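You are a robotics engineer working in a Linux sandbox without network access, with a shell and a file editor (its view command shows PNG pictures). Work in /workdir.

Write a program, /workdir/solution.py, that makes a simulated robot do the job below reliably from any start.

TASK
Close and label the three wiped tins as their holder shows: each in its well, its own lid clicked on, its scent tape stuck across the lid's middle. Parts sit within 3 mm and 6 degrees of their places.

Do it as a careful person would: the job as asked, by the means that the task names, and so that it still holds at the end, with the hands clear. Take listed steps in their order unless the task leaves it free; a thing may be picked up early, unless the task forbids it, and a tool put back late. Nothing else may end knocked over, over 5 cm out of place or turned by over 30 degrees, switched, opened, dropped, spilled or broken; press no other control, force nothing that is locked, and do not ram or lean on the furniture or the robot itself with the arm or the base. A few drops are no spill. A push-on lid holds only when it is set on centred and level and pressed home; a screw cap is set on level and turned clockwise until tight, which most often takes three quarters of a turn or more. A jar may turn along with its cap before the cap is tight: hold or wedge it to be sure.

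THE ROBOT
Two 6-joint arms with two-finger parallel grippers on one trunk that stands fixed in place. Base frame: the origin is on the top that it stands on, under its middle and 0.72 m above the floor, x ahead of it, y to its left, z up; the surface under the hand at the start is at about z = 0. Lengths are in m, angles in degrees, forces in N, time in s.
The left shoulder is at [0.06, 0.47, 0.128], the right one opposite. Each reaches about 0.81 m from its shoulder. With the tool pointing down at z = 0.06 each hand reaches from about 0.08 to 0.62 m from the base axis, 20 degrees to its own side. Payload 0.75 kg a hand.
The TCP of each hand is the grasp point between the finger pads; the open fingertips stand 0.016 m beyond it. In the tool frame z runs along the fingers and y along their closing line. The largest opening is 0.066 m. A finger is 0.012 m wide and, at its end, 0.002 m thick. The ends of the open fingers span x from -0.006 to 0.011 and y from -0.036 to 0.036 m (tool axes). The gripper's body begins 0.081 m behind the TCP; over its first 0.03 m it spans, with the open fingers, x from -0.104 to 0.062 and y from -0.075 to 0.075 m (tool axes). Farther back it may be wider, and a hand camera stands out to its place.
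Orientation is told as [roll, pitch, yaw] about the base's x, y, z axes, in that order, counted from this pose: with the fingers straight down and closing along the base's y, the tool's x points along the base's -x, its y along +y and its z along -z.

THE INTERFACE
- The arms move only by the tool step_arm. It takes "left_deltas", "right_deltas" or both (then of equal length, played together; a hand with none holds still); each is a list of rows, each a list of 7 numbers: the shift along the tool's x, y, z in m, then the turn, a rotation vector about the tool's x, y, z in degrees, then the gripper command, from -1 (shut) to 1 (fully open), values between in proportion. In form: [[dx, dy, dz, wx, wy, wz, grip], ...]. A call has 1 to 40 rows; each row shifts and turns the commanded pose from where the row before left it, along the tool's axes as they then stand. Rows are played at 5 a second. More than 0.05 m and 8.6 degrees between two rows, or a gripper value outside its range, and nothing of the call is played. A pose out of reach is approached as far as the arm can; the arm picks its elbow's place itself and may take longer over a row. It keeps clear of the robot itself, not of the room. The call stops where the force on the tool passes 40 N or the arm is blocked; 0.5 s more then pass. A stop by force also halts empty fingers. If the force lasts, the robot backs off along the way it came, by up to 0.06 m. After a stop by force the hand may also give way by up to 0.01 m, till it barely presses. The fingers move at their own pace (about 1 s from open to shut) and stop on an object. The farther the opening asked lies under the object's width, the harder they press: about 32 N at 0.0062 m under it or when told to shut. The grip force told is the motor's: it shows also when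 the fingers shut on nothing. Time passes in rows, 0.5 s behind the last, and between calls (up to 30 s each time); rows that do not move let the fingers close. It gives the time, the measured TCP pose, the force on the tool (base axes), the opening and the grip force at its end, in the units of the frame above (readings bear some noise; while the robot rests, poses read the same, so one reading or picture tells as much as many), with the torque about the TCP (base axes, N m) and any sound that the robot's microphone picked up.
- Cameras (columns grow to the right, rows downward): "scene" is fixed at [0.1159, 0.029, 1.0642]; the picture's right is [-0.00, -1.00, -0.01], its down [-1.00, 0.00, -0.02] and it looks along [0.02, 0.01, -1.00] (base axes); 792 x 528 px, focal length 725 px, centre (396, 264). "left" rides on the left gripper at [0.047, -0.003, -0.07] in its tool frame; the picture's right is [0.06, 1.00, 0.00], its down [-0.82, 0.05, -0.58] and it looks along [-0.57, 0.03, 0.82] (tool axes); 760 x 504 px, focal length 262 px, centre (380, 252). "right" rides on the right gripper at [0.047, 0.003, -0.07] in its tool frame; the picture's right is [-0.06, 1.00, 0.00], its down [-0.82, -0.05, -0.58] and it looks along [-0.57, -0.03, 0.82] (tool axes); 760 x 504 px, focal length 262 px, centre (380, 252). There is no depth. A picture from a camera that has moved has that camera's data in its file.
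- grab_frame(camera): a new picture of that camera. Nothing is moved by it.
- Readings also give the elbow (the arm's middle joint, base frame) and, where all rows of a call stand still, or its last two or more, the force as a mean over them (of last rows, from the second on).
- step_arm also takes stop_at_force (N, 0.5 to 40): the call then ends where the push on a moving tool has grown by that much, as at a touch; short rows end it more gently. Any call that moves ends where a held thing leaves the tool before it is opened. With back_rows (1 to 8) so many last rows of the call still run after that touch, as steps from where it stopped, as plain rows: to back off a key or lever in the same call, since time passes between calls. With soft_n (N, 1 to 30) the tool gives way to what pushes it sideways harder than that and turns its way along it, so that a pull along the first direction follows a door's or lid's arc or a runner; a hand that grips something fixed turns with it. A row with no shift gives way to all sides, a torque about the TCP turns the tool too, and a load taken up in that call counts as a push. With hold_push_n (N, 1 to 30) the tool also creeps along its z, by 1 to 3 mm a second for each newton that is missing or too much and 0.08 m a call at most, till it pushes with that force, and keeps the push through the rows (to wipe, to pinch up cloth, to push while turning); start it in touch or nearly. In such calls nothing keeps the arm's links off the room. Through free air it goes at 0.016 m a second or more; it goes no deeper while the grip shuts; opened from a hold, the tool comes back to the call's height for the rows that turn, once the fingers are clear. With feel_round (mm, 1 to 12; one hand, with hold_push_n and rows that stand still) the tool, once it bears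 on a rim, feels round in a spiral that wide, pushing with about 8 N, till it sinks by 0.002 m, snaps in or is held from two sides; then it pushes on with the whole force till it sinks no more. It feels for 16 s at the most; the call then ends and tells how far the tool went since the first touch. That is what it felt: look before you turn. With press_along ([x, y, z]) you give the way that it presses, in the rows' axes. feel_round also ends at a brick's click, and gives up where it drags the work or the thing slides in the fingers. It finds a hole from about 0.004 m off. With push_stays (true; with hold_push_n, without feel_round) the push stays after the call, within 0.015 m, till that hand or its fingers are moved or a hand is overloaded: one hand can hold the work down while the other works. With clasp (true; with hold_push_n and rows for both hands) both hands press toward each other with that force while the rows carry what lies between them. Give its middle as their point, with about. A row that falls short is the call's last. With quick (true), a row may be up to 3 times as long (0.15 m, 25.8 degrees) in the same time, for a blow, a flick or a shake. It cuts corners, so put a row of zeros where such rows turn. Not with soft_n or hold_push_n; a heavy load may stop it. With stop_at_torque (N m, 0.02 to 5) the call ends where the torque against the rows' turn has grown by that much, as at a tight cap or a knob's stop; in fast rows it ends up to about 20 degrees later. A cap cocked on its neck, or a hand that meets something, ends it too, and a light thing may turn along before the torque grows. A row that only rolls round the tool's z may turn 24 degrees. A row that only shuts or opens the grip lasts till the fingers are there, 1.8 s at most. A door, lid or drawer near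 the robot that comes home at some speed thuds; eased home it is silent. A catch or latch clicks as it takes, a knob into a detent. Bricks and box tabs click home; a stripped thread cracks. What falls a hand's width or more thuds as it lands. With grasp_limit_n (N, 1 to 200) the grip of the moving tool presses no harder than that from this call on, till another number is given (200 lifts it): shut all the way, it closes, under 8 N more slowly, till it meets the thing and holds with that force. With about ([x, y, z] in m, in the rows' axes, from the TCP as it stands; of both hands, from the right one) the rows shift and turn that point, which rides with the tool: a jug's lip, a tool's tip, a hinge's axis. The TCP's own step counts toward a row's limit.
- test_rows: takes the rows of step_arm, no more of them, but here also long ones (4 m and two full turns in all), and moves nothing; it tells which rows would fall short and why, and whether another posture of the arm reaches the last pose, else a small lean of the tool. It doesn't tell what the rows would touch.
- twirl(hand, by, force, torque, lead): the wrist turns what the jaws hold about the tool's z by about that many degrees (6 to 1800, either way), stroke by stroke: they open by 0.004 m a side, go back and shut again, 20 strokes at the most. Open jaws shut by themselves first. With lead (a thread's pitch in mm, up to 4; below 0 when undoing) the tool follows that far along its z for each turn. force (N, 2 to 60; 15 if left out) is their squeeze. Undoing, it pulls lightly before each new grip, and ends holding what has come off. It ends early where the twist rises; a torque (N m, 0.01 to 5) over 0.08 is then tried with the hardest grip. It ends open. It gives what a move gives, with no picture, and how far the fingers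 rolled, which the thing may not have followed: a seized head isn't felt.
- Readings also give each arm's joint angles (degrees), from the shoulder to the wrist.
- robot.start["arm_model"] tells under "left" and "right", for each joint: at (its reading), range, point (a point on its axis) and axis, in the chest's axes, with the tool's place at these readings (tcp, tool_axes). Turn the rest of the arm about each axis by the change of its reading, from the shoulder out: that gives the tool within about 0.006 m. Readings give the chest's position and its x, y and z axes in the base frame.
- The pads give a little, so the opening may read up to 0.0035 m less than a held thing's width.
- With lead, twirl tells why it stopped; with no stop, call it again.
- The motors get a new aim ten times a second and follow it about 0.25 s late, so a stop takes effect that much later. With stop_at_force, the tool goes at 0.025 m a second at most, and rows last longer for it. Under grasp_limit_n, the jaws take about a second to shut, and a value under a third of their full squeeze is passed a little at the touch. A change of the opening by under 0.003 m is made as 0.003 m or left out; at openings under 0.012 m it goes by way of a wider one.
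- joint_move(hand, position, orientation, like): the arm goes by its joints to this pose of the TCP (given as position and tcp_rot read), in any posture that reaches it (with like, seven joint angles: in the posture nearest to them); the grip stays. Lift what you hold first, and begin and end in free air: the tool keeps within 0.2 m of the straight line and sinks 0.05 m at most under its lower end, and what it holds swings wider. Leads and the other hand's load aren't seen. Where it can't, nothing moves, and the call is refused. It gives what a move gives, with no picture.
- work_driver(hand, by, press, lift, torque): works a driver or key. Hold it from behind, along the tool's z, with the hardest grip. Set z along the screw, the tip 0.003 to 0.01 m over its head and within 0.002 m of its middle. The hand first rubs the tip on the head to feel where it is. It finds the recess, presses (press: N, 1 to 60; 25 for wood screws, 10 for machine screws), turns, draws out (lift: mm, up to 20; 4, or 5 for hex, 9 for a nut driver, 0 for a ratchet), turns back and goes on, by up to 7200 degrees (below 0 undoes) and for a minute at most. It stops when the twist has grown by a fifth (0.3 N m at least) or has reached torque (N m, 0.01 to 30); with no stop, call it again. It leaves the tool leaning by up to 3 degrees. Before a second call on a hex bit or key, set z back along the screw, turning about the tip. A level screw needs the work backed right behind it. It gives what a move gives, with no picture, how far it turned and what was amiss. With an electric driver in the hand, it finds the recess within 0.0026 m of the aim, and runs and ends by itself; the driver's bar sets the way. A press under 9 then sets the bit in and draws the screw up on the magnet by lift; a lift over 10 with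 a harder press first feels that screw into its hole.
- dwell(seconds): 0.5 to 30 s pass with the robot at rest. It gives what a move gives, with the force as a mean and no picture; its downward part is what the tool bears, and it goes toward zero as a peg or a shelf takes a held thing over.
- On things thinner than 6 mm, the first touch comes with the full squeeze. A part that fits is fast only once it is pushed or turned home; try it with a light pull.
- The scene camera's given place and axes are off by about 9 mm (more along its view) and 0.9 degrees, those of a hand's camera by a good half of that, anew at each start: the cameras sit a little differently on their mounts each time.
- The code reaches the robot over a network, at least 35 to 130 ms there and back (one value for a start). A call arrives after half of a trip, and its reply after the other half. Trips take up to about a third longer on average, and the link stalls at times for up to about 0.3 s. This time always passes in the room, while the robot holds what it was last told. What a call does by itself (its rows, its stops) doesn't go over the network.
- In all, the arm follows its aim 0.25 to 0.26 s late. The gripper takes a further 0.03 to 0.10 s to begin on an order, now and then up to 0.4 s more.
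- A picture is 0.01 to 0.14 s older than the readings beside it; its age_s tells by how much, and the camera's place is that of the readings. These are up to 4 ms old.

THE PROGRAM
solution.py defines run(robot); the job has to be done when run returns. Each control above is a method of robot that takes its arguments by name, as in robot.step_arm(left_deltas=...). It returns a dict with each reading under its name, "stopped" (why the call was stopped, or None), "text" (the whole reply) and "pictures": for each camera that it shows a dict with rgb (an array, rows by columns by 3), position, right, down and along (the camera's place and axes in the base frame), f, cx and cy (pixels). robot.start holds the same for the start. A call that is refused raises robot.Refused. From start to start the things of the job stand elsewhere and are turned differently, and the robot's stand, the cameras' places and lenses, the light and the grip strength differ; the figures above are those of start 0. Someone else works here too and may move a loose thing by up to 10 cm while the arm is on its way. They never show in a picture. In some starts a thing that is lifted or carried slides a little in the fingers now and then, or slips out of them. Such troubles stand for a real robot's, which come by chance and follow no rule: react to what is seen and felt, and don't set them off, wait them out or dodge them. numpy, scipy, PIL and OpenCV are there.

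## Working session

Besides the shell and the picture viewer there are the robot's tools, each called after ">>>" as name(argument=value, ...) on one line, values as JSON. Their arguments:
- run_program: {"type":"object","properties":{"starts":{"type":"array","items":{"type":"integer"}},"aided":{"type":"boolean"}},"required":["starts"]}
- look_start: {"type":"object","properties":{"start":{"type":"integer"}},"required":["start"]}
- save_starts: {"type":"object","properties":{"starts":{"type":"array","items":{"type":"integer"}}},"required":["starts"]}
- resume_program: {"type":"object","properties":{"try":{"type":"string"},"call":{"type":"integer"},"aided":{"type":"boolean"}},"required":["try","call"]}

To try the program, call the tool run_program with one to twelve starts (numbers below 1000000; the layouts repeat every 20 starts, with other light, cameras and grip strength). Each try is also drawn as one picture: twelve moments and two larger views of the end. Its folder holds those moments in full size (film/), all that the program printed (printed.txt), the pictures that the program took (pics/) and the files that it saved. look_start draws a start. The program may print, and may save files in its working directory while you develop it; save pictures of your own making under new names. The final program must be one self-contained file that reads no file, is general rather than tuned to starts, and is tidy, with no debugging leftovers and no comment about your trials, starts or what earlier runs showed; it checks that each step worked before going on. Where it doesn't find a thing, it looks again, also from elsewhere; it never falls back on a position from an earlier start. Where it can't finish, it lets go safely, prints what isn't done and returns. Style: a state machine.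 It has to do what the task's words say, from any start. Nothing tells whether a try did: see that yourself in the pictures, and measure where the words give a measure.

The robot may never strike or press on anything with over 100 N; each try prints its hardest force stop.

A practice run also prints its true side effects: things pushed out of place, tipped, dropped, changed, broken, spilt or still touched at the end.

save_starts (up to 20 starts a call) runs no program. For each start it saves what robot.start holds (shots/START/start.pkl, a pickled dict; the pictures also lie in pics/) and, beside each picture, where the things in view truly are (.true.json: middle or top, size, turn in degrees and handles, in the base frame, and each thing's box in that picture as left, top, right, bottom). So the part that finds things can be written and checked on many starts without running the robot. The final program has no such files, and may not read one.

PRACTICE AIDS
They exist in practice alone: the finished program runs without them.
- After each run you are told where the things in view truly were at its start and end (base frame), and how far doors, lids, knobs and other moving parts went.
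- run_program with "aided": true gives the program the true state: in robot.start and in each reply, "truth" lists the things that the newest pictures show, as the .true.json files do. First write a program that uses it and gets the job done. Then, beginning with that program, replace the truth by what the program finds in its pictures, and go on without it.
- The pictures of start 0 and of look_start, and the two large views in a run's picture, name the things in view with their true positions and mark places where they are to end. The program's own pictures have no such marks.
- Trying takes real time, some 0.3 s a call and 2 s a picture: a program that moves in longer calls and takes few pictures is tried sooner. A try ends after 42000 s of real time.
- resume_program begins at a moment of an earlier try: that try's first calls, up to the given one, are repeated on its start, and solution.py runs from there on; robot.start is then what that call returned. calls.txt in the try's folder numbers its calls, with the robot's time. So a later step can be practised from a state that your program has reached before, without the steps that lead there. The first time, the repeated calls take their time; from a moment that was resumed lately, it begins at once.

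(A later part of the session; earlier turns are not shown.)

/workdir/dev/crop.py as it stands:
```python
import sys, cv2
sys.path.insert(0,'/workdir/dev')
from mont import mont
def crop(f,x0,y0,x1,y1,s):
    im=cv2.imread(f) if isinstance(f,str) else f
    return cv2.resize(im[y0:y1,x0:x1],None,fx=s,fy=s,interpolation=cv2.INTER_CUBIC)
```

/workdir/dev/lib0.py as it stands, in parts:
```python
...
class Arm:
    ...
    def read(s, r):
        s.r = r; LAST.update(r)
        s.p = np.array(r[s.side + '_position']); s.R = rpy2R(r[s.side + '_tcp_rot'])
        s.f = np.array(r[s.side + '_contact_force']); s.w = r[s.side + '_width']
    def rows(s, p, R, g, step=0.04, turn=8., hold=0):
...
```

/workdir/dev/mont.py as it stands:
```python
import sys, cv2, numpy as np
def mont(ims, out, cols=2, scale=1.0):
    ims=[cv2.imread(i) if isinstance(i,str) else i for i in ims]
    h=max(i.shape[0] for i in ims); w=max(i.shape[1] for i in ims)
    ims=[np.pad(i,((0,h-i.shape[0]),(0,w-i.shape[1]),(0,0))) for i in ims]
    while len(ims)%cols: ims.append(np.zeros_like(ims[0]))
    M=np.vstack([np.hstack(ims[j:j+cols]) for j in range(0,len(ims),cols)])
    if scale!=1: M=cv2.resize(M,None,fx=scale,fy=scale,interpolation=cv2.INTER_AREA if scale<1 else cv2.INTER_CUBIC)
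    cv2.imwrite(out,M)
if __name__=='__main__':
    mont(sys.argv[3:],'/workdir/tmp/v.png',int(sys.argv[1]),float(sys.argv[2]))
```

>>> run_program(starts=[0,3], aided=true)

```text
start 0: the program ran to its end; ended at 56 s after 62 calls; force stops 0; side effects: none; picture: runs/004_start0/film.png
truly, at the start (base frame, m): tin holder middle [0.263, 0.105, 0.011], turned -88.0 degrees; wiped tin middle [0.339, 0.393, 0.023], turned -86.0 degrees; scent tape middle [0.253, -0.18, 0.07], turned 5.0 degrees; wiped tin middle [0.344, 0.317, 0.023], turned -86.0 degrees; scent tape middle [0.249, -0.084, 0.07], turned -2.0 degrees; wiped tin middle [0.334, 0.469, 0.023], turned -86.0 degrees; scent tape middle [0.251, -0.132, 0.07], turned 3.0 degrees; push lid middle [0.264, 0.312, 0.01], turned -86.0 degrees; push lid middle [0.254, 0.464, 0.01], turned -86.0 degrees; push lid middle [0.259, 0.388, 0.01], turned -86.0 degrees; tape block middle [0.278, -0.131, 0.035], turned -88.0 degrees; paper tissue middle [0.415, -0.087, 0.0], its own corners [[0.343, -0.074, 0.0], [0.397, -0.158, 0.0], [0.487, -0.101, 0.0], [0.433, -0.017, 0.0]], 100% lying open; crumpled tissue middle [0.355, 0.224, 0.009], its own corners [[0.328, 0.26, 0.006], [0.334, 0.197, 0.0], [0.382, 0.194, 0.0], [0.376, 0.249, 0.001]], 61% lying open; scale light button middle [0.462, 0.033, 0.024], slid to -0.0 (shut 0.0, open 0.001); lighter middle [0.444, 0.268, 0.006], turned -60.0 degrees; scale tare button middle [0.46, 0.05, 0.024], slid to -0.0 (shut 0.0, open 0.001)
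truly, at the end (base frame, m): tin holder middle [0.263, 0.105, 0.011], turned -88.0 degrees; wiped tin middle [0.339, 0.393, 0.023], turned -86.0 degrees; scent tape middle [0.253, -0.18, 0.07], turned 5.0 degrees; wiped tin middle [0.344, 0.317, 0.023], turned -86.0 degrees; scent tape middle [0.249, -0.084, 0.07], turned -2.0 degrees; wiped tin middle [0.334, 0.469, 0.023], turned -86.0 degrees; push lid middle [0.264, 0.312, 0.01], turned -86.0 degrees; push lid middle [0.254, 0.464, 0.01], turned -86.0 degrees; push lid middle [0.259, 0.388, 0.01], turned -86.0 degrees; crumpled tissue middle [0.355, 0.224, 0.009], its own corners [[0.328, 0.26, 0.006], [0.334, 0.197, 0.0], [0.382, 0.194, 0.0], [0.376, 0.249, 0.001]], 61% lying open; scale power button middle [0.457, 0.067, 0.024], slid to -0.0 (shut 0.0, open 0.001); scale tare button middle [0.46, 0.05, 0.024], slid to -0.0 (shut 0.0, open 0.001); enamel tray middle [0.299, 0.39, 0.005], turned -86.0 degrees; tape block middle [0.278, -0.131, 0.035], turned -88.0 degrees; scale light button middle [0.462, 0.033, 0.024], slid to -0.0 (shut 0.0, open 0.001); paper tissue middle [0.415, -0.087, 0.0], its own corners [[0.343, -0.074, 0.0], [0.397, -0.158, 0.0], [0.487, -0.101, 0.0], [0.433, -0.017, 0.0]], 100% lying open
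truly, parts that move: scale light button slides from 0 (shut) to 1 (open) mm: -0 at the start, -0 to -0 on the way, -0 at the end; scale tare button slides from 0 (shut) to 1 (open) mm: -0 at the start, -0 to -0 on the way, -0 at the end; lighter button slides from 0 (shut) to 4 (open) mm: -0 at the start, -0 to -0 on the way, -0 at the end; scale power button slides from 0 (shut) to 1 (open) mm: -0 at the start, -0 to -0 on the way, -0 at the end; thermometer power button slides from 0 (shut) to 1 (open) mm: -0 at the start, -0 to -0 on the way, -0 at the end; thermometer hold button slides from 0 (shut) to 1 (open) mm: -0 at the start, -0 to -0 on the way, -0 at the end

start 3: the program ran to its end; ended at 58 s after 62 calls; force stops 0; side effects: none; picture: runs/004_start3/film.png
truly, at the start (base frame, m): tin holder middle [0.204, 0.037, 0.011], turned -92.0 degrees; wiped tin middle [0.288, 0.35, 0.023], turned -90.0 degrees; scent tape middle [0.205, -0.256, 0.07], turned 6.0 degrees; wiped tin middle [0.288, 0.274, 0.023], turned -90.0 degrees; scent tape middle [0.199, -0.16, 0.07], turned -1.0 degrees; wiped tin middle [0.288, 0.426, 0.023], turned -90.0 degrees; scent tape middle [0.202, -0.208, 0.07], turned 4.0 degrees; push lid middle [0.208, 0.274, 0.01], turned -90.0 degrees; push lid middle [0.208, 0.426, 0.01], turned -90.0 degrees; push lid middle [0.208, 0.35, 0.01], turned -90.0 degrees; tape block middle [0.23, -0.207, 0.035], turned -87.0 degrees; paper tissue middle [0.365, -0.137, 0.0], its own corners [[0.293, -0.124, 0.0], [0.347, -0.208, 0.0], [0.436, -0.151, 0.0], [0.383, -0.067, 0.0]], 100% lying open; crumpled tissue middle [0.305, 0.174, 0.009], its own corners [[0.278, 0.21, 0.006], [0.284, 0.147, 0.0],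 [0.332, 0.144, 0.0], [0.326, 0.199, 0.001]], 61% lying open; wooden stick middle [0.484, 0.103, 0.046], turned -108.0 degrees; wooden stick middle [0.486, 0.178, 0.046], turned -148.0 degrees; lighter button middle [0.417, 0.19, 0.006], slid to -0.0 (shut 0.0, open 0.004)
truly, at the end (base frame, m): tin holder middle [0.204, 0.037, 0.011], turned -92.0 degrees; wiped tin middle [0.288, 0.35, 0.023], turned -90.0 degrees; wiped tin middle [0.288, 0.274, 0.023], turned -90.0 degrees; scent tape middle [0.199, -0.16, 0.07], turned -1.0 degrees; wiped tin middle [0.288, 0.426, 0.023], turned -90.0 degrees; push lid middle [0.208, 0.274, 0.01], turned -90.0 degrees; push lid middle [0.208, 0.426, 0.01], turned -90.0 degrees; push lid middle [0.208, 0.35, 0.01], turned -90.0 degrees; enamel tray middle [0.248, 0.35, 0.005], turned -90.0 degrees; crumpled tissue middle [0.305, 0.174, 0.009], its own corners [[0.278, 0.21, 0.006], [0.284, 0.147, 0.0], [0.332, 0.144, 0.0], [0.326, 0.199, 0.001]], 61% lying open; scale power button middle [0.407, 0.017, 0.024], slid to -0.0 (shut 0.0, open 0.001); scale tare button middle [0.41, 0.0, 0.024], slid to -0.0 (shut 0.0, open 0.001); scale light button middle [0.412, -0.017, 0.024], slid to -0.0 (shut 0.0, open 0.001); tape block middle [0.23, -0.207, 0.035], turned -87.0 degrees; thermometer hold button middle [0.415, 0.366, 0.018], slid to -0.0 (shut 0.0, open 0.001); probe thermometer middle [0.451, 0.38, 0.009], turned 22.0 degrees
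truly, parts that move: lighter button slides from 0 (shut) to 4 (open) mm: -0 at the start, -0 to -0 on the way, -0 at the end; scale power button slides from 0 (shut) to 1 (open) mm: -0 at the start, -0 to -0 on the way, -0 at the end; scale tare button slides from 0 (shut) to 1 (open) mm: -0 at the start, -0 to -0 on the way, -0 at the end; scale light button slides from 0 (shut) to 1 (open) mm: -0 at the start, -0 to -0 on the way, -0 at the end; thermometer power button slides from 0 (shut) to 1 (open) mm: -0 at the start, -0 to -0 on the way, -0 at the end; thermometer hold button slides from 0 (shut) to 1 (open) mm: -0 at the start, -0 to -0 on the way, -0 at the end
```

```bash
cd /workdir; cat > dev/vis0.py <<'EOF'
import numpy as np, cv2, pickle, sys
from scipy.spatial.transform import Rotation as Rot
sys.path.insert(0,'/workdir/dev')
from mont import mont
from crop import crop
class Cam:
    def __init__(s, pic):
        s.rgb = np.asarray(pic['rgb']); s.p = np.array(pic['position'], float)
        R = np.array([pic['right'], pic['down'], pic['along']], float).T
        u, _, v = np.linalg.svd(R); s.R = u @ v
        s.f, s.c = pic['f'], np.array([pic['cx'], pic['cy']]) - 0.5
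    def proj(s, X):
        Y = (np.asarray(X) - s.p) @ s.R
        return Y[..., :2] / Y[..., 2:] * s.f + s.c
    def ray(s, uv):
        uv = np.asarray(uv, float)
        return np.concatenate([(uv - s.c) / s.f, np.ones(uv.shape[:-1] + (1,))], -1) @ s.R.T
    def back(s, uv, z):
        d = s.ray(uv); return s.p + d * ((z - s.p[2]) / d[..., 2:])
    def rect(s, o, yaw, z, w, h, res):
        a = np.radians(yaw); ex = np.array([np.cos(a), np.sin(a), 0]); ey = np.array([-np.sin(a), np.cos(a), 0])
        U, V = np.meshgrid(np.arange(-w / 2, w / 2, res), np.arange(h / 2, -h / 2, -res))
        X = np.array([o[0], o[1], z]) + U[..., None] * ex + V[..., None] * ey
        uv = s.proj(X).astype(np.float32)
        return cv2.remap(s.rgb, uv[..., 0], uv[..., 1], cv2.INTER_CUBIC)
def load(f): return pickle.load(open(f, 'rb'))
EOF
python3 -c "
import sys; sys.path.insert(0,'dev')
from vis0 import *
ims=[]
for f in ['h00','h01','h09','h21']:
    d=load(f'runs/004_start0/{f}.pkl'); c=Cam(d['pic'])
    im=c.rect([0.263,0.105],-88,0.022,0.3,0.15,0.0004)[...,::-1].copy()
    cv2.rectangle(im,(62,62),(687,312),(0,255,0),1); ims.append(im)
for i,(o,y) in {0:([0.263,0.105],-88),7:([.21,.055],-90)}.items():
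    c=Cam(load(f'shots/{i}/start.pkl')['pictures']['scene'])
    im=c.rect(o,y,0.022,0.3,0.15,0.0004)[...,::-1].copy()
    cv2.rectangle(im,(62,62),(687,312),(0,255,0),1); ims.append(im)
mont(ims,'tmp/v.png')
"
```

```text
(no output)
```

View /workdir/tmp/v.png

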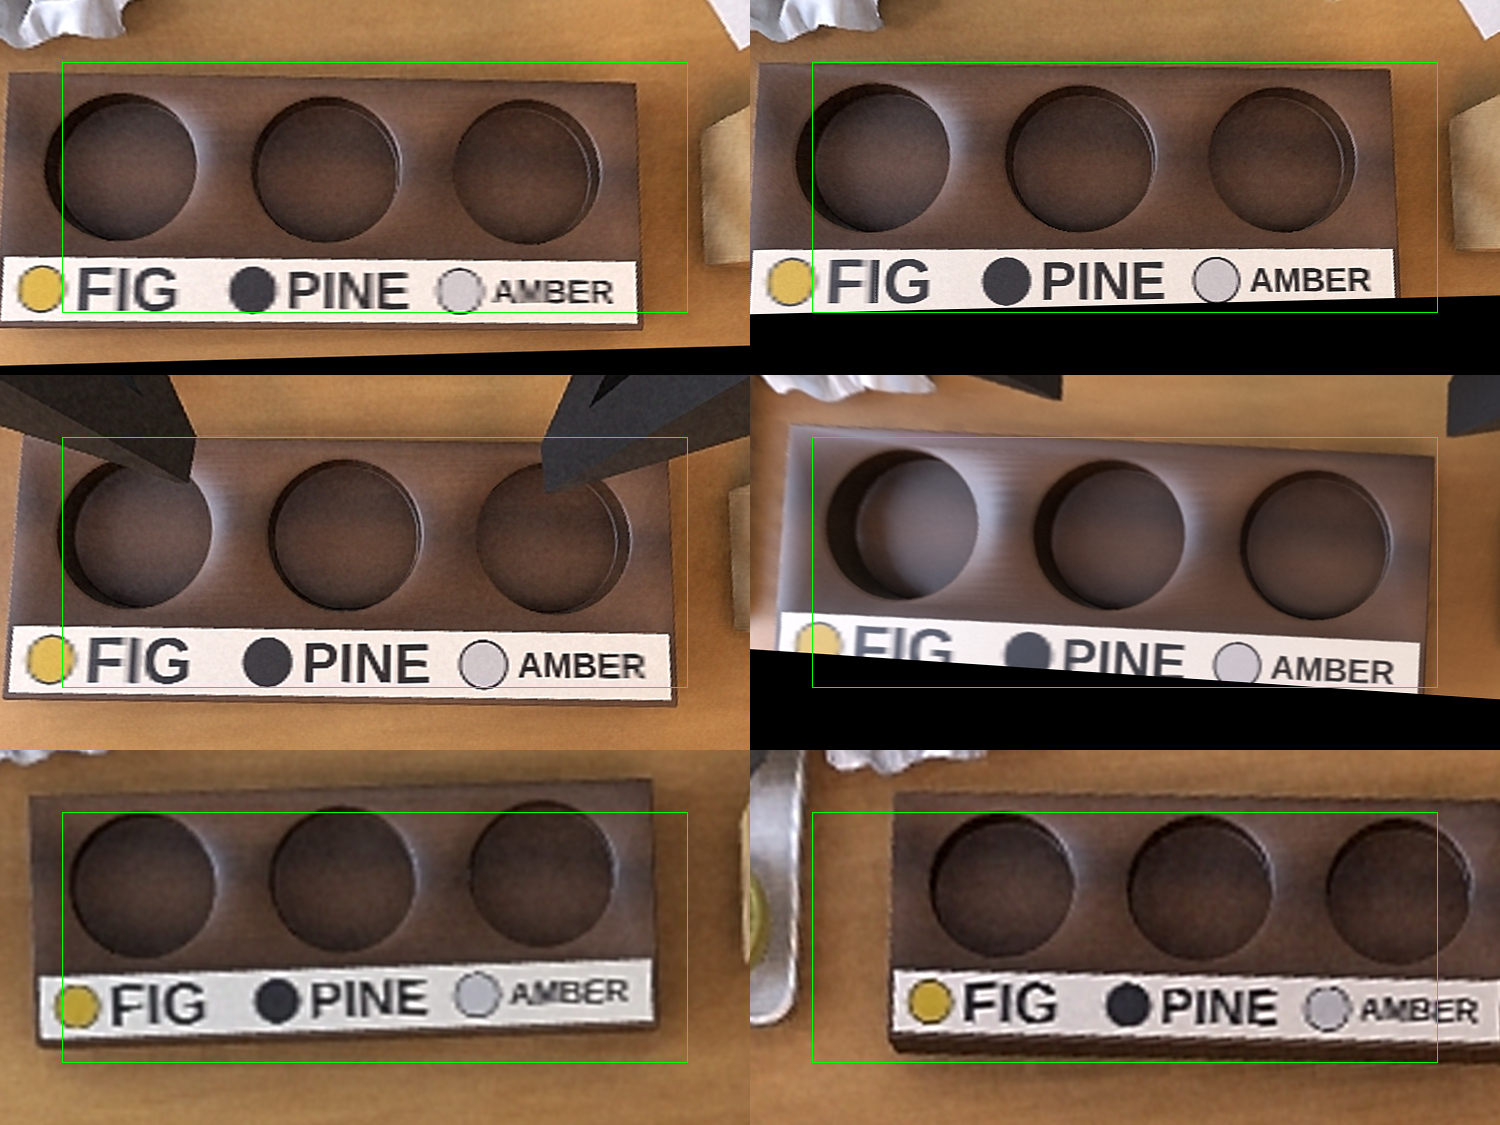

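```bash
cd /workdir; cat >> dev/vis0.py <<'EOF'
from scipy.optimize import least_squares
R0 = np.diag([-1., 1., -1.])
def rpy2R(r): return Rot.from_euler('xyz', r, degrees=True).as_matrix() @ R0
def Rz(a): return Rot.from_euler('z', a, degrees=True).as_matrix()
def seg(a, b, n):
    a, b = np.array(a, float), np.array(b, float); t = (np.arange(n) + .5)[:, None] / n
    return a + (b - a) * t, np.tile((b - a) / np.linalg.norm(b - a), (n, 1))
def ring(c, r, n):
    a = np.arange(n) * 2 * np.pi / n; z = 0 * a
    return np.array(c) + r * np.c_[np.cos(a), np.sin(a), z], np.c_[-np.sin(a), np.cos(a), z]
def cat(parts): return [np.concatenate(x) for x in zip(*parts)]
def prep(c):
    c.img = cv2.GaussianBlur(np.sqrt(c.rgb.astype(np.float32) + 4), (0, 0), 0.7)
    g = cv2.GaussianBlur(c.rgb, (0, 0), 1.5)
    c.mask = np.zeros(c.rgb.shape[:2], np.uint8)
def normals(c, P, T):
    uv = c.proj(P); t = c.proj(P + T * 1e-4) - uv; t /= np.linalg.norm(t, axis=1, keepdims=True)
    return uv, t, np.c_[t[:, 1], -t[:, 0]]
def search(c, uv, t, n, reach, sign=None):
    s = np.arange(-reach - 1, reach + 1.01, 0.5)
    prof = 0
    for k in (-1, 0, 1):
        q = (uv[:, None] + n[:, None] * s[None, :, None] + k * t[:, None]).astype(np.float32)
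        prof = prof + cv2.remap(c.img, q[..., 0], q[..., 1], cv2.INTER_CUBIC, borderMode=cv2.BORDER_REPLICATE) / 3
    d = prof[:, 2:] - prof[:, :-2]; s = s[1:-1]
    m = np.linalg.norm(d, axis=2)
    if sign is not None: m = np.where(sign[:, None] * d.sum(2) >= 0, m, 0)
    pk = (m[:, 1:-1] >= m[:, :-2]) & (m[:, 1:-1] > m[:, 2:])
    sc = np.where(pk, m[:, 1:-1], 0) * np.exp(-0.5 * (s[1:-1] / reach) ** 2)
    i = sc.argmax(1) + 1; k = np.arange(len(uv))
    a, b, e = m[k, i - 1], m[k, i], m[k, i + 1]
    off = s[i] + 0.25 * (a - e) / np.minimum(a - 2 * b + e, -1e-6)
    h, w = c.mask.shape
    ins = (uv[:, 0] > 3) & (uv[:, 0] < w - 4) & (uv[:, 1] > 3) & (uv[:, 1] < h - 4)
    ins[ins] = c.mask[uv[ins, 1].astype(int), uv[ins, 0].astype(int)] == 0
    ok = (sc.max(1) > 0.15) & ins
    return uv + n * off[:, None], ok, b
def fmask(c):
    m = np.zeros(c.mask.shape, np.uint8)
    cv2.fillPoly(m, [np.array([[0, 265], [296, 178], [310, 230], [200, 504], [0, 504]]), np.array([[760, 265], [462, 175], [455, 240], [560, 504], [760, 504]])], 1)
    c.mask = m
def moved(c, x, p0, R0_):
    c.p = p0 + x[:3]; c.R = Rot.from_rotvec(x[3:6]).as_matrix() @ R0_
def fitcam(c, P, T, sign, reaches):
    for reach in reaches:
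        uv, t, n = normals(c, P, T); q, ok, st = search(c, uv, t, n, reach, sign)
        p0, R1 = c.p.copy(), c.R.copy()
        def res(x):
            moved(c, x, p0, R1); return np.r_[((c.proj(P[ok]) - q[ok]) * n[ok]).sum(1), x[:3] * 30, x[3:] * 10]
        r = least_squares(res, np.zeros(6), loss='cauchy', f_scale=max(reach / 5, 0.4), x_scale=[.001] * 3 + [.005] * 3, diff_step=None)
        e = res(r.x)[:-6]
    return q, ok, n, e
def draw(c, P, s=1, col=(0, 255, 0), im=None):
    if im is None: im = cv2.resize(c.rgb[..., ::-1], None, fx=s, fy=s, interpolation=cv2.INTER_CUBIC)
    for u in c.proj(P):
        if abs(u).max() < 3000: cv2.circle(im, tuple(np.round((u + .5) * s - .5).astype(int)), 1 if s>1.5 else 0, col, -1)
    return im
EOF
cat > dev/a1.py <<'EOF'
import sys; sys.path.insert(0,'dev')
from vis0 import *
def holder(g):
    sx, s0, s1, wy, wr, wp = g; z=0.022
    parts=[]; sg=[]
    C=[(-.125,-.05,z),(.125,-.05,z),(.125,.05,z),(-.125,.05,z)]
    parts.append(seg(C[2],C[3],60)); sg+= [0]*60
    C=[(-sx,s0,z),(sx,s0,z),(sx,s1,z),(-sx,s1,z)]
    for i,n in enumerate([60,10,60,10]): parts.append(seg(C[i],C[(i+1)%4],n)); sg+=[1]*n
    for k in (-1,0,1): parts.append(ring((k*wp,wy,z),wr,48)); sg+=[0]*48
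    P,T=cat(parts); return P,T,np.array(sg)
g=np.array([.123,-.048,-.023,.015,.029,.08])
def detect(c,H,yaw):
    best=None
    im=c.rect(H,yaw,0.022,0.4,0.25,0.002).astype(np.float32); v=im.min(2)
    t=np.zeros((50,125),np.float32); t[37:49,1:124]=1
    r=cv2.matchTemplate(v,t,cv2.TM_CCOEFF); _,_,_,l=cv2.minMaxLoc(r)
    return Rz(yaw)@np.array([(l[0]+62.5)*.002-.2,.125-(l[1]+25)*.002,0])
allv=[]
for run,H,yaw in [('004_start0',[.263,.105,0],-88),('004_start3',[.204,.037,0],-92)]:
  ims=[]
  for k in list(range(13))+list(range(20,25)):
    d=load(f'runs/{run}/h{k:02d}.pkl'); c=Cam(d['pic']); prep(c); fmask(c)
    pr,Rr=c.p.copy(),c.R.copy()
    c.p-=detect(c,H,yaw)
    P,T,sg=holder(g); P=P@Rz(yaw).T+H; T=T@Rz(yaw).T
    fitcam(c,P[sg!=0],T[sg!=0],sg[sg!=0],[12,8])
    q,ok,n,e=fitcam(c,P,T,sg,[10,8,6,4,3,2,2])
    tp=np.array(d['read'][d['cam']+'_position'])
    tt=c.p+c.R@Rr.T@(tp-pr)
    dR=c.R@Rr.T
    tR=rpy2R(d['read'][d['cam']+'_tcp_rot'])
    print(k,ok.sum(),'mad %.2f'%np.median(abs(e)),'dcam',np.round((c.p-pr)*1000,1),'dtcp',np.round((tt-tp)*1000,1),'drot',np.round(np.degrees(Rot.from_matrix(dR).as_rotvec()),1),np.round(d['read'][d['cam']+'_joint angles']).astype(int))
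    allv.append((c,q,ok,n,np.array(H),yaw,np.median(abs(e))))
    ims.append(draw(c,P)[:300])
  mont(ims,f'tmp/{run}.png',3,0.66)
V=[v for v in allv if v[6]<0.35]
base=[(v[0].p.copy(),v[0].R.copy()) for v in V]
def res(x):
    P,T,sg=holder(x[:6]); out=[]
    for i,(c,q,ok,n,H,yaw,_) in enumerate(V):
        moved(c,x[7+6*i:13+6*i],*base[i]); c.f=x[6]
        out.append(((c.proj((P@Rz(yaw).T+H)[ok])-q[ok])*n[ok]).sum(1))
    out.append([(x[5]-.08)*1e5]); return np.concatenate(out)
r=least_squares(res,np.r_[g,262,np.zeros(6*len(V))],loss='cauchy',f_scale=.4,x_scale='jac',max_nfev=15)
print(len(V),r.x[:7],np.median(abs(r.fun)))
EOF
time python3 dev/a1.py
```

```text
0 339 mad 0.45 dcam [-16.8 -12.2  -6. ] dtcp [-10.5 -13.9  -1.4] drot [-1.7 -5.3  0.4] [59 13  0 78  0 89 59]
1 266 mad 0.28 dcam [ 24.9 -10.7   3.6] dtcp [ 16.6 -13.4  -1.4] drot [-2.2  6.5  0.1] [58 16  0 85  0 79 58]
2 181 mad 0.77 dcam [-24.  -20.1  -2.5] dtcp [-16.  -19.1   3.5] drot [ 1.  -6.6 -0.3] [ 52   7   0 100   0  75  52]
3 280 mad 0.24 dcam [ -5.  -12.   -2.5] dtcp [ -3.4 -14.3  -1.5] drot [-2.1 -1.3  0.2] [62 28  0 66  0 86 62]
4 254 mad 0.24 dcam [-13.3 -11.2  -6.6] dtcp [ -7.8 -13.5  -2.7] drot [-1.7 -4.6 -0.2] [58 17  0 85  0 79 58]
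5 221 mad 0.37 dcam [-11.1 -19.8  -4.2] dtcp [ -7.  -19.   -1.1] drot [ 1.  -3.4 -0.5] [58 18  0 91  0 70 58]
6 251 mad 0.22 dcam [-13.  -11.2  -6.7] dtcp [ -7.4 -13.5  -2.9] drot [-1.7 -4.5 -0.2] [58 18  0 86  0 78 58]
7 189 mad 0.10 dcam [-6.4 69.9 -4.8] dtcp [-3.7 67.3 -2.2] drot [-2.1 -2.2 -0.1] [58 17  0 86  0 78 13]
8 232 mad 0.17 dcam [-2.3 -9.7 -3.6] dtcp [  0.1 -13.1  -1.1] drot [-2.8 -2.1 -0.2] [ 61  15   0  90   0  77 -29]
9 256 mad 0.24 dcam [ -2.7 -12.5  -9.2] dtcp [ -0.4 -11.7  -8.5] drot [ 0.4 -1.6  0.6] [51 24  0 76 15 93 50]
10 309 mad 0.68 dcam [-20.9 -12.7  -5.9] dtcp [-14.7 -16.4   0.5] drot [-2.5 -6.  -1. ] [ 65  12   0  94 -10  72  68]
11 196 mad 0.22 dcam [-9.4 13.2 -2.8] dtcp [-5.6 12.2  0.2] drot [-1.2 -3.1  0.4] [ 52   8   0 101  14  57  46]
12 180 mad 0.06 dcam [  0.  -63.   -1.5] dtcp [  1.1 -65.3  -1.8] drot [-1.9 -0.8 -0.1] [57 15  0 86  0 78 88]
20 296 mad 0.27 dcam [ 9.9 -0.8 -3.6] dtcp [ 9.   0.2 -4. ] drot [-1.   0.3  2.7] [63 34  0 45  4 92 64]
21 182 mad 0.36 dcam [117.4  86.2 -16.7] dtcp [ 72.4  64.5 -30.6] drot [-18.5  32.4   9.1] [63 34  0 57  4 80 63]
22 183 mad 0.41 dcam [ 53.9  -3.8 -21. ] dtcp [ 34.2  -2.2 -30.6] drot [-0.1 14.7  2.7] [64 37  0 52  9 73 62]
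23 210 mad 0.20 dcam [ 13.9 -53.3  -2.1] dtcp [ 10.7 -53.1  -2.9] drot [-0.7  0.6  2.7] [70 43  0 41  0 86  0]
24 250 mad 0.16 dcam [-2.2 -2.4 -5.7] dtcp [ 0.2 -1.1 -2.5] drot [-1.1 -4.1  2.5] [66 24  0 85 15 35 67]
0 305 mad 0.20 dcam [22.3  1.6 -1.7] dtcp [18.3  7.1 -3.7] drot [2.9 3.  2.4] [69 20  0 67  0 93 69]
1 134 mad 0.13 dcam [-67.7 -54.9 -11.5] dtcp [-44.9 -48.7  12.3] drot [  3.1 -22.4   2.9] [68 22  0 75  0 82 68]
2 188 mad 0.28 dcam [ 46.1 -80.6  -2.6] dtcp [ 29.4 -74.7 -10.6] drot [ 3.6 12.5  1.7] [65 11  0 94  0 76 64]
3 162 mad 0.21 dcam [-32.4 -57.2  -0.1] dtcp [-19.  -49.8  12. ] drot [  4.1 -12.1   2.8] [71 38  0 50  0 92 71]
4 205 mad 0.31 dcam [ 14.9 -78.1  -3.2] dtcp [ 10.9 -72.6  -5. ] drot [3.1 2.9 2.1] [68 24  0 75  0 82 68]
5 88 mad 0.61 dcam [-6.4  4.  -1.6] dtcp [-3.8 -3.   0.2] drot [-6.8 -2.1  1.6] [68 24  0 82  0 74 68]
6 205 mad 0.34 dcam [ 12.9 -79.4  -3.4] dtcp [  9.7 -73.3  -4.6] drot [3.5 2.3 2. ] [68 24  0 76  0 82 68]
7 134 mad 0.06 dcam [15.6 57.1 -3.4] dtcp [14.5 62.3 -5.8] drot [3.  1.6 2.1] [68 24  0 76  0 82 24]
8 190 mad 0.11 dcam [12.4 47.7 -2.4] dtcp [13.  50.7 -4.2] drot [2.3 0.8 2.1] [ 72  22   0  79   0  81 -18]
9 274 mad 0.21 dcam [ 6.3 -1.5 -2.4] dtcp [ 6.   5.5 -2. ] drot [4.5 0.1 1.1] [61 28  0 67 17 94 60]
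10 153 mad 0.33 dcam [-21.7 -63.  -17.1] dtcp [-11.3 -53.2  -3. ] drot [  5.8 -11.6   3.8] [ 76  20   0  82 -10  77  78]
11 230 mad 0.17 dcam [ 6.7 -0.1 -5.3] dtcp [ 6.2  4.8 -6.9] drot [3.  0.8 1.5] [65 12  0 95  9 56 61]
12 108 mad 0.07 dcam [ -34.1 -101.9    5.8] dtcp [-22.1 -98.   15.8] drot [  1.6 -11.5   2.5] [68 22  0 76  0 82 98]
20 336 mad 0.23 dcam [-24.9   3.9   7.3] dtcp [-20.   10.6  12.2] drot [ 3.2 -4.8  3.3] [66 13  0 79  4 79 66]
21 167 mad 0.29 dcam [  -3.5  -45.6 -100.8] dtcp [ -6.8 -19.1 -93.5] drot [21.7  2.2  1.7] [66 14  0 87  4 68 65]
22 276 mad 0.25 dcam [-7.8 -0.1  4.7] dtcp [-7.   6.9  8.1] drot [ 4.2 -1.8  2.7] [67 18  0 85  8 59 64]
23 228 mad 0.48 dcam [-93.2 -35.3 -28. ] dtcp [-69.1 -34.4 -11.2] drot [ -1.4 -29.2   3.6] [73 22  0 77 -1 71  4]
24 201 mad 0.13 dcam [-58.  -13.3 -25.7] dtcp [-42.1  -9.5  -0. ] drot [  1.9 -22.3   2.1] [ 71   9   0 107  12  26  72]
28 [ 1.23322084e-01 -4.80969942e-02 -2.31416197e-02  1.41324656e-02
  2.87519156e-02  8.00000017e-02  2.63005178e+02] 0.18662569730758247
real	0m9.277s
user	0m12.432s
sys	0m0.336s
```

```bash
cd /workdir; cat >> dev/vis0.py <<'EOF'
def fitcam(c, P, T, sign, reaches, prior=None):
    p0, Rp = prior or (c.p.copy(), c.R.copy())
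    for reach in reaches:
        uv, t, n = normals(c, P, T); q, ok, st = search(c, uv, t, n, reach, sign)
        if ok.sum() < 20: return q, ok, n, np.ones(1), 0
        for it in range(4):
            Y = (P[ok] - c.p) @ c.R
            e = ((c.proj(P[ok]) - q[ok]) * n[ok]).sum(1)
            g = np.c_[n[ok], -(n[ok] * Y[:, :2]).sum(1) / Y[:, 2]] * (c.f / Y[:, 2:]) @ c.R.T
            J = np.c_[-g, np.cross(g, P[ok] - c.p)]
            k = max(reach / (2 + 1.5 * it), 0.4); w = 1 / (1 + (e / k) ** 2) / k ** 2 / 8
            x0 = np.r_[c.p - p0, Rot.from_matrix(c.R @ Rp.T).as_rotvec()]; W = 1 / np.array([.03] * 3 + [.06] * 3) ** 2
            x = -np.linalg.solve(J.T @ (J * w[:, None]) + np.diag(W), J.T @ (w * e) + W * x0)
            moved(c, x, c.p, c.R)
    e = ((c.proj(P[ok]) - q[ok]) * n[ok]).sum(1)
    return q, ok, n, e, np.exp(-(e / .6) ** 2).sum()
def mncc(I, M, T):
    f = lambda a, b: cv2.matchTemplate(a, b, cv2.TM_CCORR)
    one = np.ones_like(T); n = f(M, one) + 1e-3
    si, st = f(I * M, one), f(M, T)
    cov = f(I * M, T) - si * st / n
    return cov / np.sqrt(np.maximum(f(I * I * M, one) - si * si / n, 1e-3) * np.maximum(f(M, T * T) - st * st / n, 1e-3)) * (n / T.size) ** 0.25
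EOF
cat > dev/a1.py <<'EOF'
import sys; sys.path.insert(0,'dev')
from vis0 import *
def holder(g):
    sx, s0, s1, wy, wr, wp, d0, d1, d2, dy, dr = g; z=0.022
    parts=[]; sg=[]
    C=[(-.125,-.05,z),(.125,-.05,z),(.125,.05,z),(-.125,.05,z)]
    parts.append(seg(C[2],C[3],60)); sg+= [0]*60
    parts.append(seg((.125,-.02,z),C[2],15)); sg+= [0]*15
    parts.append(seg(C[3],(-.125,-.02,z),15)); sg+= [0]*15
    C=[(-sx,s0,z),(sx,s0,z),(sx,s1,z),(-sx,s1,z)]
    for i,n in enumerate([60,10,60,10]): parts.append(seg(C[i],C[(i+1)%4],n)); sg+=[1]*n
    for k in (-1,0,1): parts.append(ring((k*wp,wy,z),wr,48)); sg+=[0]*48
    for k in (d0,d1,d2): parts.append(ring((k,dy,z),dr,16)); sg+=[-1]*16
    P,T=cat(parts); return P,T,np.array(sg)
g=np.array([.1233,-.0481,-.0231,.0145,.0288,.08,-.108,-.026,.054,-.0356,.0095])
def detect(c,H,yaw):
    best=[]
    t=np.full((62,137),0.55,np.float32); t[6:56,6:131]=0.25; t[43:55,7:130]=0.85
    for k in (-1,0,1): cv2.circle(t,(68+40*k,24),14,0.18,-1)
    t=cv2.GaussianBlur(t,(0,0),1.5)
    for dy in (-4,0,4):
        im=c.rect(H,yaw+dy,0.022,0.38,0.24,0.002).astype(np.float32); v=cv2.GaussianBlur(im.mean(2)/255,(0,0),1.5)
        rgb=c.rgb; c.rgb=1-c.mask; M=cv2.erode(c.rect(H,yaw+dy,0.022,0.38,0.24,0.002),np.ones((5,5))).astype(np.float32); c.rgb=rgb
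        r=mncc(v,M,t); _,s,_,l=cv2.minMaxLoc(r)
        best.append((s,dy,Rz(yaw+dy)@np.array([(l[0]+68)*.002-.19,.12-(l[1]+30.5)*.002,0])))
    return max(best,key=lambda b:b[0])
allv=[]; rows=[]
rng=np.random.default_rng(0)
for run,H,yaw in [('004_start0',[.263,.105,0],-88),('004_start3',[.204,.037,0],-92)]:
  ims=[]; H=np.array(H)
  for k in list(range(13))+list(range(20,25)):
    d=load(f'runs/{run}/h{k:02d}.pkl'); c=Cam(d['pic']); prep(c); fmask(c)
    pr,Rr=c.p.copy(),c.R.copy()
    s,dy,off=detect(c,H,yaw)
    p1=H+Rz(-dy)@(c.p-off-H); R1=Rz(-dy)@c.R
    P,T,sg=holder(g); P=P@Rz(yaw).T+H; T=T@Rz(yaw).T
    best=None
    for j in range(12):
        dR=Rot.from_rotvec(rng.normal(size=3)*[.06,.06,.01]*(j>0)).as_matrix(); o=H+[0,0,.022]
        c.p=o+dR@(p1-o)+rng.normal(size=3)*.003*(j>0); c.R=dR@R1
        r=fitcam(c,P,T,sg,[12,8,6,4,3,2,2],(pr,Rr))
        if best is None or r[4]>best[0][4]: best=(r,c.p.copy(),c.R.copy())
    (q,ok,n,e,sc),c.p,c.R=best
    tp=np.array(d['read'][d['cam']+'_position'])
    tt=c.p+c.R@Rr.T@(tp-pr)
    dR=c.R@Rr.T
    print(k,'%.2f'%s,ok.sum(),'%d mad %.2f'%(sc,np.median(abs(e))),'dtcp',np.round((tt-tp)*1000,1),'drot',np.round(np.degrees(Rot.from_matrix(dR).as_rotvec()),1),np.round(d['read'][d['cam']+'_joint angles']).astype(int))
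    allv.append((c,q,ok,n,np.array(H),yaw,np.median(abs(e)))); rows.append(dict(run=run,k=k,cam=d['cam'],read=d['read'],pr=pr,Rr=Rr,p=c.p.copy(),R=c.R.copy(),sc=sc))
    ims.append(draw(c,P)[:300])
  mont(ims,f'tmp/{run}.png',3,0.66)
pickle.dump(rows,open('tmp/rows.pkl','wb'))
V=[v for v in allv if v[6]<0.35]
base=[(v[0].p.copy(),v[0].R.copy()) for v in V]
def res(x):
    P,T,sg=holder(x[:11]); out=[]
    for i,(c,q,ok,n,H,yaw,_) in enumerate(V):
        moved(c,x[12+6*i:18+6*i],*base[i]); c.f=x[11]
        out.append(((c.proj((P@Rz(yaw).T+H)[ok])-q[ok])*n[ok]).sum(1))
    out.append([(x[5]-.08)*1e5]); return np.concatenate(out)
r=least_squares(res,np.r_[g,262,np.zeros(6*len(V))],loss='cauchy',f_scale=.4,x_scale='jac',max_nfev=15)
print(len(V),np.round(r.x[:12],5).tolist(),np.median(abs(r.fun)))
EOF
time python3 dev/a1.py
```

```text
0 0.88 420 208 mad 0.49 dtcp [ -7.1 -16.1  -1.5] drot [-1.3 -4.3  0.5] [59 13  0 78  0 89 59]
1 0.84 346 190 mad 0.34 dtcp [ -7.3 -15.5  -1.9] drot [-1.3 -4.4 -0.1] [58 16  0 85  0 79 58]
2 0.85 329 185 mad 0.36 dtcp [ -4.6 -13.2  -1.5] drot [-0.8 -4.4 -0.3] [ 52   7   0 100   0  75  52]
3 0.82 332 184 mad 0.30 dtcp [ -3.4 -14.5  -1.2] drot [-2.1 -1.3  0.2] [62 28  0 66  0 86 62]
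4 0.84 335 182 mad 0.37 dtcp [ -8.  -15.7  -2.6] drot [-1.1 -4.6 -0.2] [58 17  0 85  0 79 58]
5 0.80 273 154 mad 0.35 dtcp [ -8.4 -16.   -2.9] drot [-1.1 -4.6 -0.5] [58 18  0 91  0 70 58]
6 0.85 327 174 mad 0.38 dtcp [ -7.5 -14.9  -2.7] drot [-1.3 -4.6 -0.2] [58 18  0 86  0 78 58]
7 0.80 245 155 mad 0.17 dtcp [ -1.4 -12.5  -1.9] drot [-1.9 -2.4 -0.2] [58 17  0 86  0 78 13]
8 0.80 260 172 mad 0.22 dtcp [-0.1 -3.9 -0.9] drot [-2.8 -2.  -0.2] [ 61  15   0  90   0  77 -29]
9 0.82 324 194 mad 0.28 dtcp [ -1.7 -10.7  -8.3] drot [-0.6 -2.2  0.8] [51 24  0 76 15 93 50]
10 0.87 347 196 mad 0.35 dtcp [ -9.1 -20.5   3.3] drot [-2.4 -2.7 -0.9] [ 65  12   0  94 -10  72  68]
11 0.84 294 159 mad 0.38 dtcp [ -7.6 -13.5   0.1] drot [-0.5 -4.6  0.5] [ 52   8   0 101  14  57  46]
12 0.81 277 182 mad 0.19 dtcp [ -0.2 -18.4  -1.4] drot [-2.  -0.6 -0.1] [57 15  0 86  0 78 88]
20 0.83 378 214 mad 0.36 dtcp [ 5.1 -1.8 -3.7] drot [-0.5 -0.9  2.6] [63 34  0 45  4 92 64]
21 0.77 314 178 mad 0.29 dtcp [ 5.2 -2.5 -4.8] drot [-0.4 -0.8  2.8] [63 34  0 57  4 80 63]
22 0.80 321 170 mad 0.40 dtcp [ 4.7 -2.8 -5.6] drot [ 0.  -1.7  2.7] [64 37  0 52  9 73 62]
23 0.75 271 159 mad 0.28 dtcp [ 7.2  3.8 -2.7] drot [-0.9 -0.1  2.7] [70 43  0 41  0 86  0]
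24 0.81 231 176 mad 0.09 dtcp [  6.  -25.4  -3.7] drot [-0.7 -1.2  2.5] [66 24  0 85 15 35 67]
0 0.86 393 219 mad 0.38 dtcp [ 9.3  4.3 -3.3] drot [3.7 0.2 2.5] [69 20  0 67  0 93 69]
1 0.80 325 172 mad 0.40 dtcp [ 8.3  5.2 -3.9] drot [ 3.4 -0.   2.3] [68 22  0 75  0 82 68]
2 0.81 286 157 mad 0.41 dtcp [11.9  5.5 -3.7] drot [3.5 2.2 2.1] [65 11  0 94  0 76 64]
3 0.76 343 183 mad 0.37 dtcp [ 7.9  6.6 -4. ] drot [ 3.  -0.4  2.5] [71 38  0 50  0 92 71]
4 0.79 309 161 mad 0.38 dtcp [ 7.5  5.9 -4.1] drot [ 3.3 -0.3  2.2] [68 24  0 75  0 82 68]
5 0.74 247 145 mad 0.24 dtcp [ 7.6  6.3 -4.3] drot [ 3.1 -0.2  2.1] [68 24  0 82  0 74 68]
6 0.78 303 159 mad 0.39 dtcp [ 7.7  5.8 -3.9] drot [ 3.5 -0.3  2.2] [68 24  0 76  0 82 68]
7 0.78 248 148 mad 0.32 dtcp [12.3  4.  -5.1] drot [3.5 1.5 2. ] [68 24  0 76  0 82 24]
8 0.82 298 177 mad 0.31 dtcp [ 8.7  1.3 -2.6] drot [ 3.4 -0.7  1.9] [ 72  22   0  79   0  81 -18]
9 0.83 347 196 mad 0.36 dtcp [ 7.3  4.2 -5.2] drot [4.5 1.1 1.1] [61 28  0 67 17 94 60]
10 0.83 332 167 mad 0.47 dtcp [ 8.3  3.6 -2.6] drot [ 3.3 -1.2  2.8] [ 76  20   0  82 -10  77  78]
11 0.81 313 166 mad 0.39 dtcp [ 6.4  2.  -6.4] drot [3.8 0.9 1.5] [65 12  0 95  9 56 61]
12 0.77 262 162 mad 0.20 dtcp [11.1  6.9 -4.5] drot [2.7 2.1 2.2] [68 22  0 76  0 82 98]
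20 0.86 411 252 mad 0.25 dtcp [-8.8  6.5  7. ] drot [ 4.4 -1.4  3.2] [66 13  0 79  4 79 66]
21 0.81 382 222 mad 0.30 dtcp [-7.7  6.8  7.1] drot [ 4.3 -1.4  3.1] [66 14  0 87  4 68 65]
22 0.83 365 211 mad 0.30 dtcp [-7.3  6.3  8.3] drot [ 4.4 -1.9  2.7] [67 18  0 85  8 59 64]
23 0.76 266 139 mad 0.43 dtcp [-11.3  21.3   7.7] drot [ 2.3 -1.4  3.4] [73 22  0 77 -1 71  4]
24 0.77 219 156 mad 0.14 dtcp [-5.8 25.2 12.9] drot [ 3.6 -2.2  1.7] [ 71   9   0 107  12  26  72]
17 [0.12321, -0.04829, -0.02346, 0.01344, 0.02867, 0.08, -0.10836, -0.02728, 0.05319, -0.03588, 0.00927, 265.06081] 0.20440816382915727
real	0m13.387s
user	0m16.247s
sys	0m0.221s
```

```bash
cd /workdir; cat >> dev/vis0.py <<'EOF'
def _proj(s, X):
    Y = (np.asarray(X) - s.p) @ s.R; x = Y[..., :2] / Y[..., 2:]
    r2 = (x * x).sum(-1, keepdims=True)
    return x * (1 + s.k1 * r2) * s.f + s.c
Cam.proj = _proj; Cam.k1 = 0.
EOF
python3 - <<'EOF'
s=open('/workdir/dev/a1.py').read()
s=s[:s.index('V=[v for v in allv')]
s=s.replace("    print(k,'%.2f'","    if 0: print(k,'%.2f'")
s+='''
for rep in range(3):
  V=allv; NG=11; grp=[(r['run'].endswith('3'))*2+(r['cam']=='right') for r in rows]
  base=[(v[0].p.copy(),v[0].R.copy()) for v in V]
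  def res(x):
    P,T,sg=holder(x[:NG]); out=[]
    for i,(c,q,ok,n,H,yaw,_) in enumerate(V):
        moved(c,x[NG+16+6*i:NG+22+6*i],*base[i]); f,k1,cx,cy=x[NG+4*grp[i]:NG+4*grp[i]+4]; c.f=f; c.k1=k1; c.c=np.array([cx,cy])
        out.append(((c.proj((P@Rz(yaw).T+H)[ok])-q[ok])*n[ok]).sum(1))
    return np.concatenate(out)
  x0=np.r_[g,[262,0,379.5,251.5]*4,np.zeros(6*len(V))] if rep==0 else np.r_[r.x[:NG+16],np.zeros(6*len(V))]
  r=least_squares(res,x0,loss='cauchy',f_scale=.4,x_scale='jac',max_nfev=12); res(r.x)
  print(len(V),np.round(r.x[:NG],5).tolist(),np.median(abs(r.fun))); print(np.round(r.x[NG:NG+16].reshape(4,4),4).tolist())
  P,T,sg=holder(r.x[:NG])
  for i,v in enumerate(allv):
    c,H,yaw=v[0],v[4],v[5]
    q,ok,n,e,sc=fitcam(c,P@Rz(yaw).T+H,T@Rz(yaw).T,sg,[3,2,2]); allv[i]=(c,q,ok,n,H,yaw,0)
    rows[i].update(p=c.p.copy(),R=c.R.copy())
pickle.dump(rows,open('tmp/rows.pkl','wb'))
ims=[]
for i in (0,5):
    c,q,ok,n,H,yaw,_=allv[i]; im=draw(c,P@Rz(yaw).T+H,2.5)
    ims.append(im[:520,250:1750])
mont(ims,'tmp/v.png',1)
'''
open('/workdir/dev/a1.py','w').write(s)
EOF
time python3 dev/a1.py
```

```text
36 [0.12305, -0.04874, -0.02393, 0.01322, 0.0288, 0.0799, -0.10822, -0.02718, 0.05321, -0.03634, 0.00929] 0.20954605114642988
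[[252.2148, 0.0002, 378.9116, 238.3323], [265.2868, 0.0003, 380.8311, 250.6259], [260.6422, 0.0009, 380.2568, 243.1679], [262.5624, 0.0003, 382.8499, 251.8063]]
36 [0.12284, -0.0485, -0.02387, 0.01279, 0.0291, 0.07989, -0.1081, -0.02751, 0.05287, -0.0362, 0.00922] 0.16864214731423655
[[260.1907, 0.0005, 378.7286, 244.3193], [265.7073, 0.0003, 380.399, 251.3507], [263.0388, 0.0015, 380.3485, 246.4048], [265.6951, 0.0003, 383.1086, 254.2172]]
36 [0.12279, -0.04768, -0.02325, 0.01266, 0.02925, 0.07977, -0.10811, -0.02761, 0.05275, -0.03549, 0.00917] 0.13789277242731185
[[265.0072, 0.0007, 378.8503, 251.8351], [266.0839, 0.0008, 379.1089, 253.821], [266.6158, 0.001, 379.707, 253.7665], [265.0728, 0.0003, 380.2738, 255.5787]]
real	0m34.701s
user	0m42.784s
sys	0m0.475s
```

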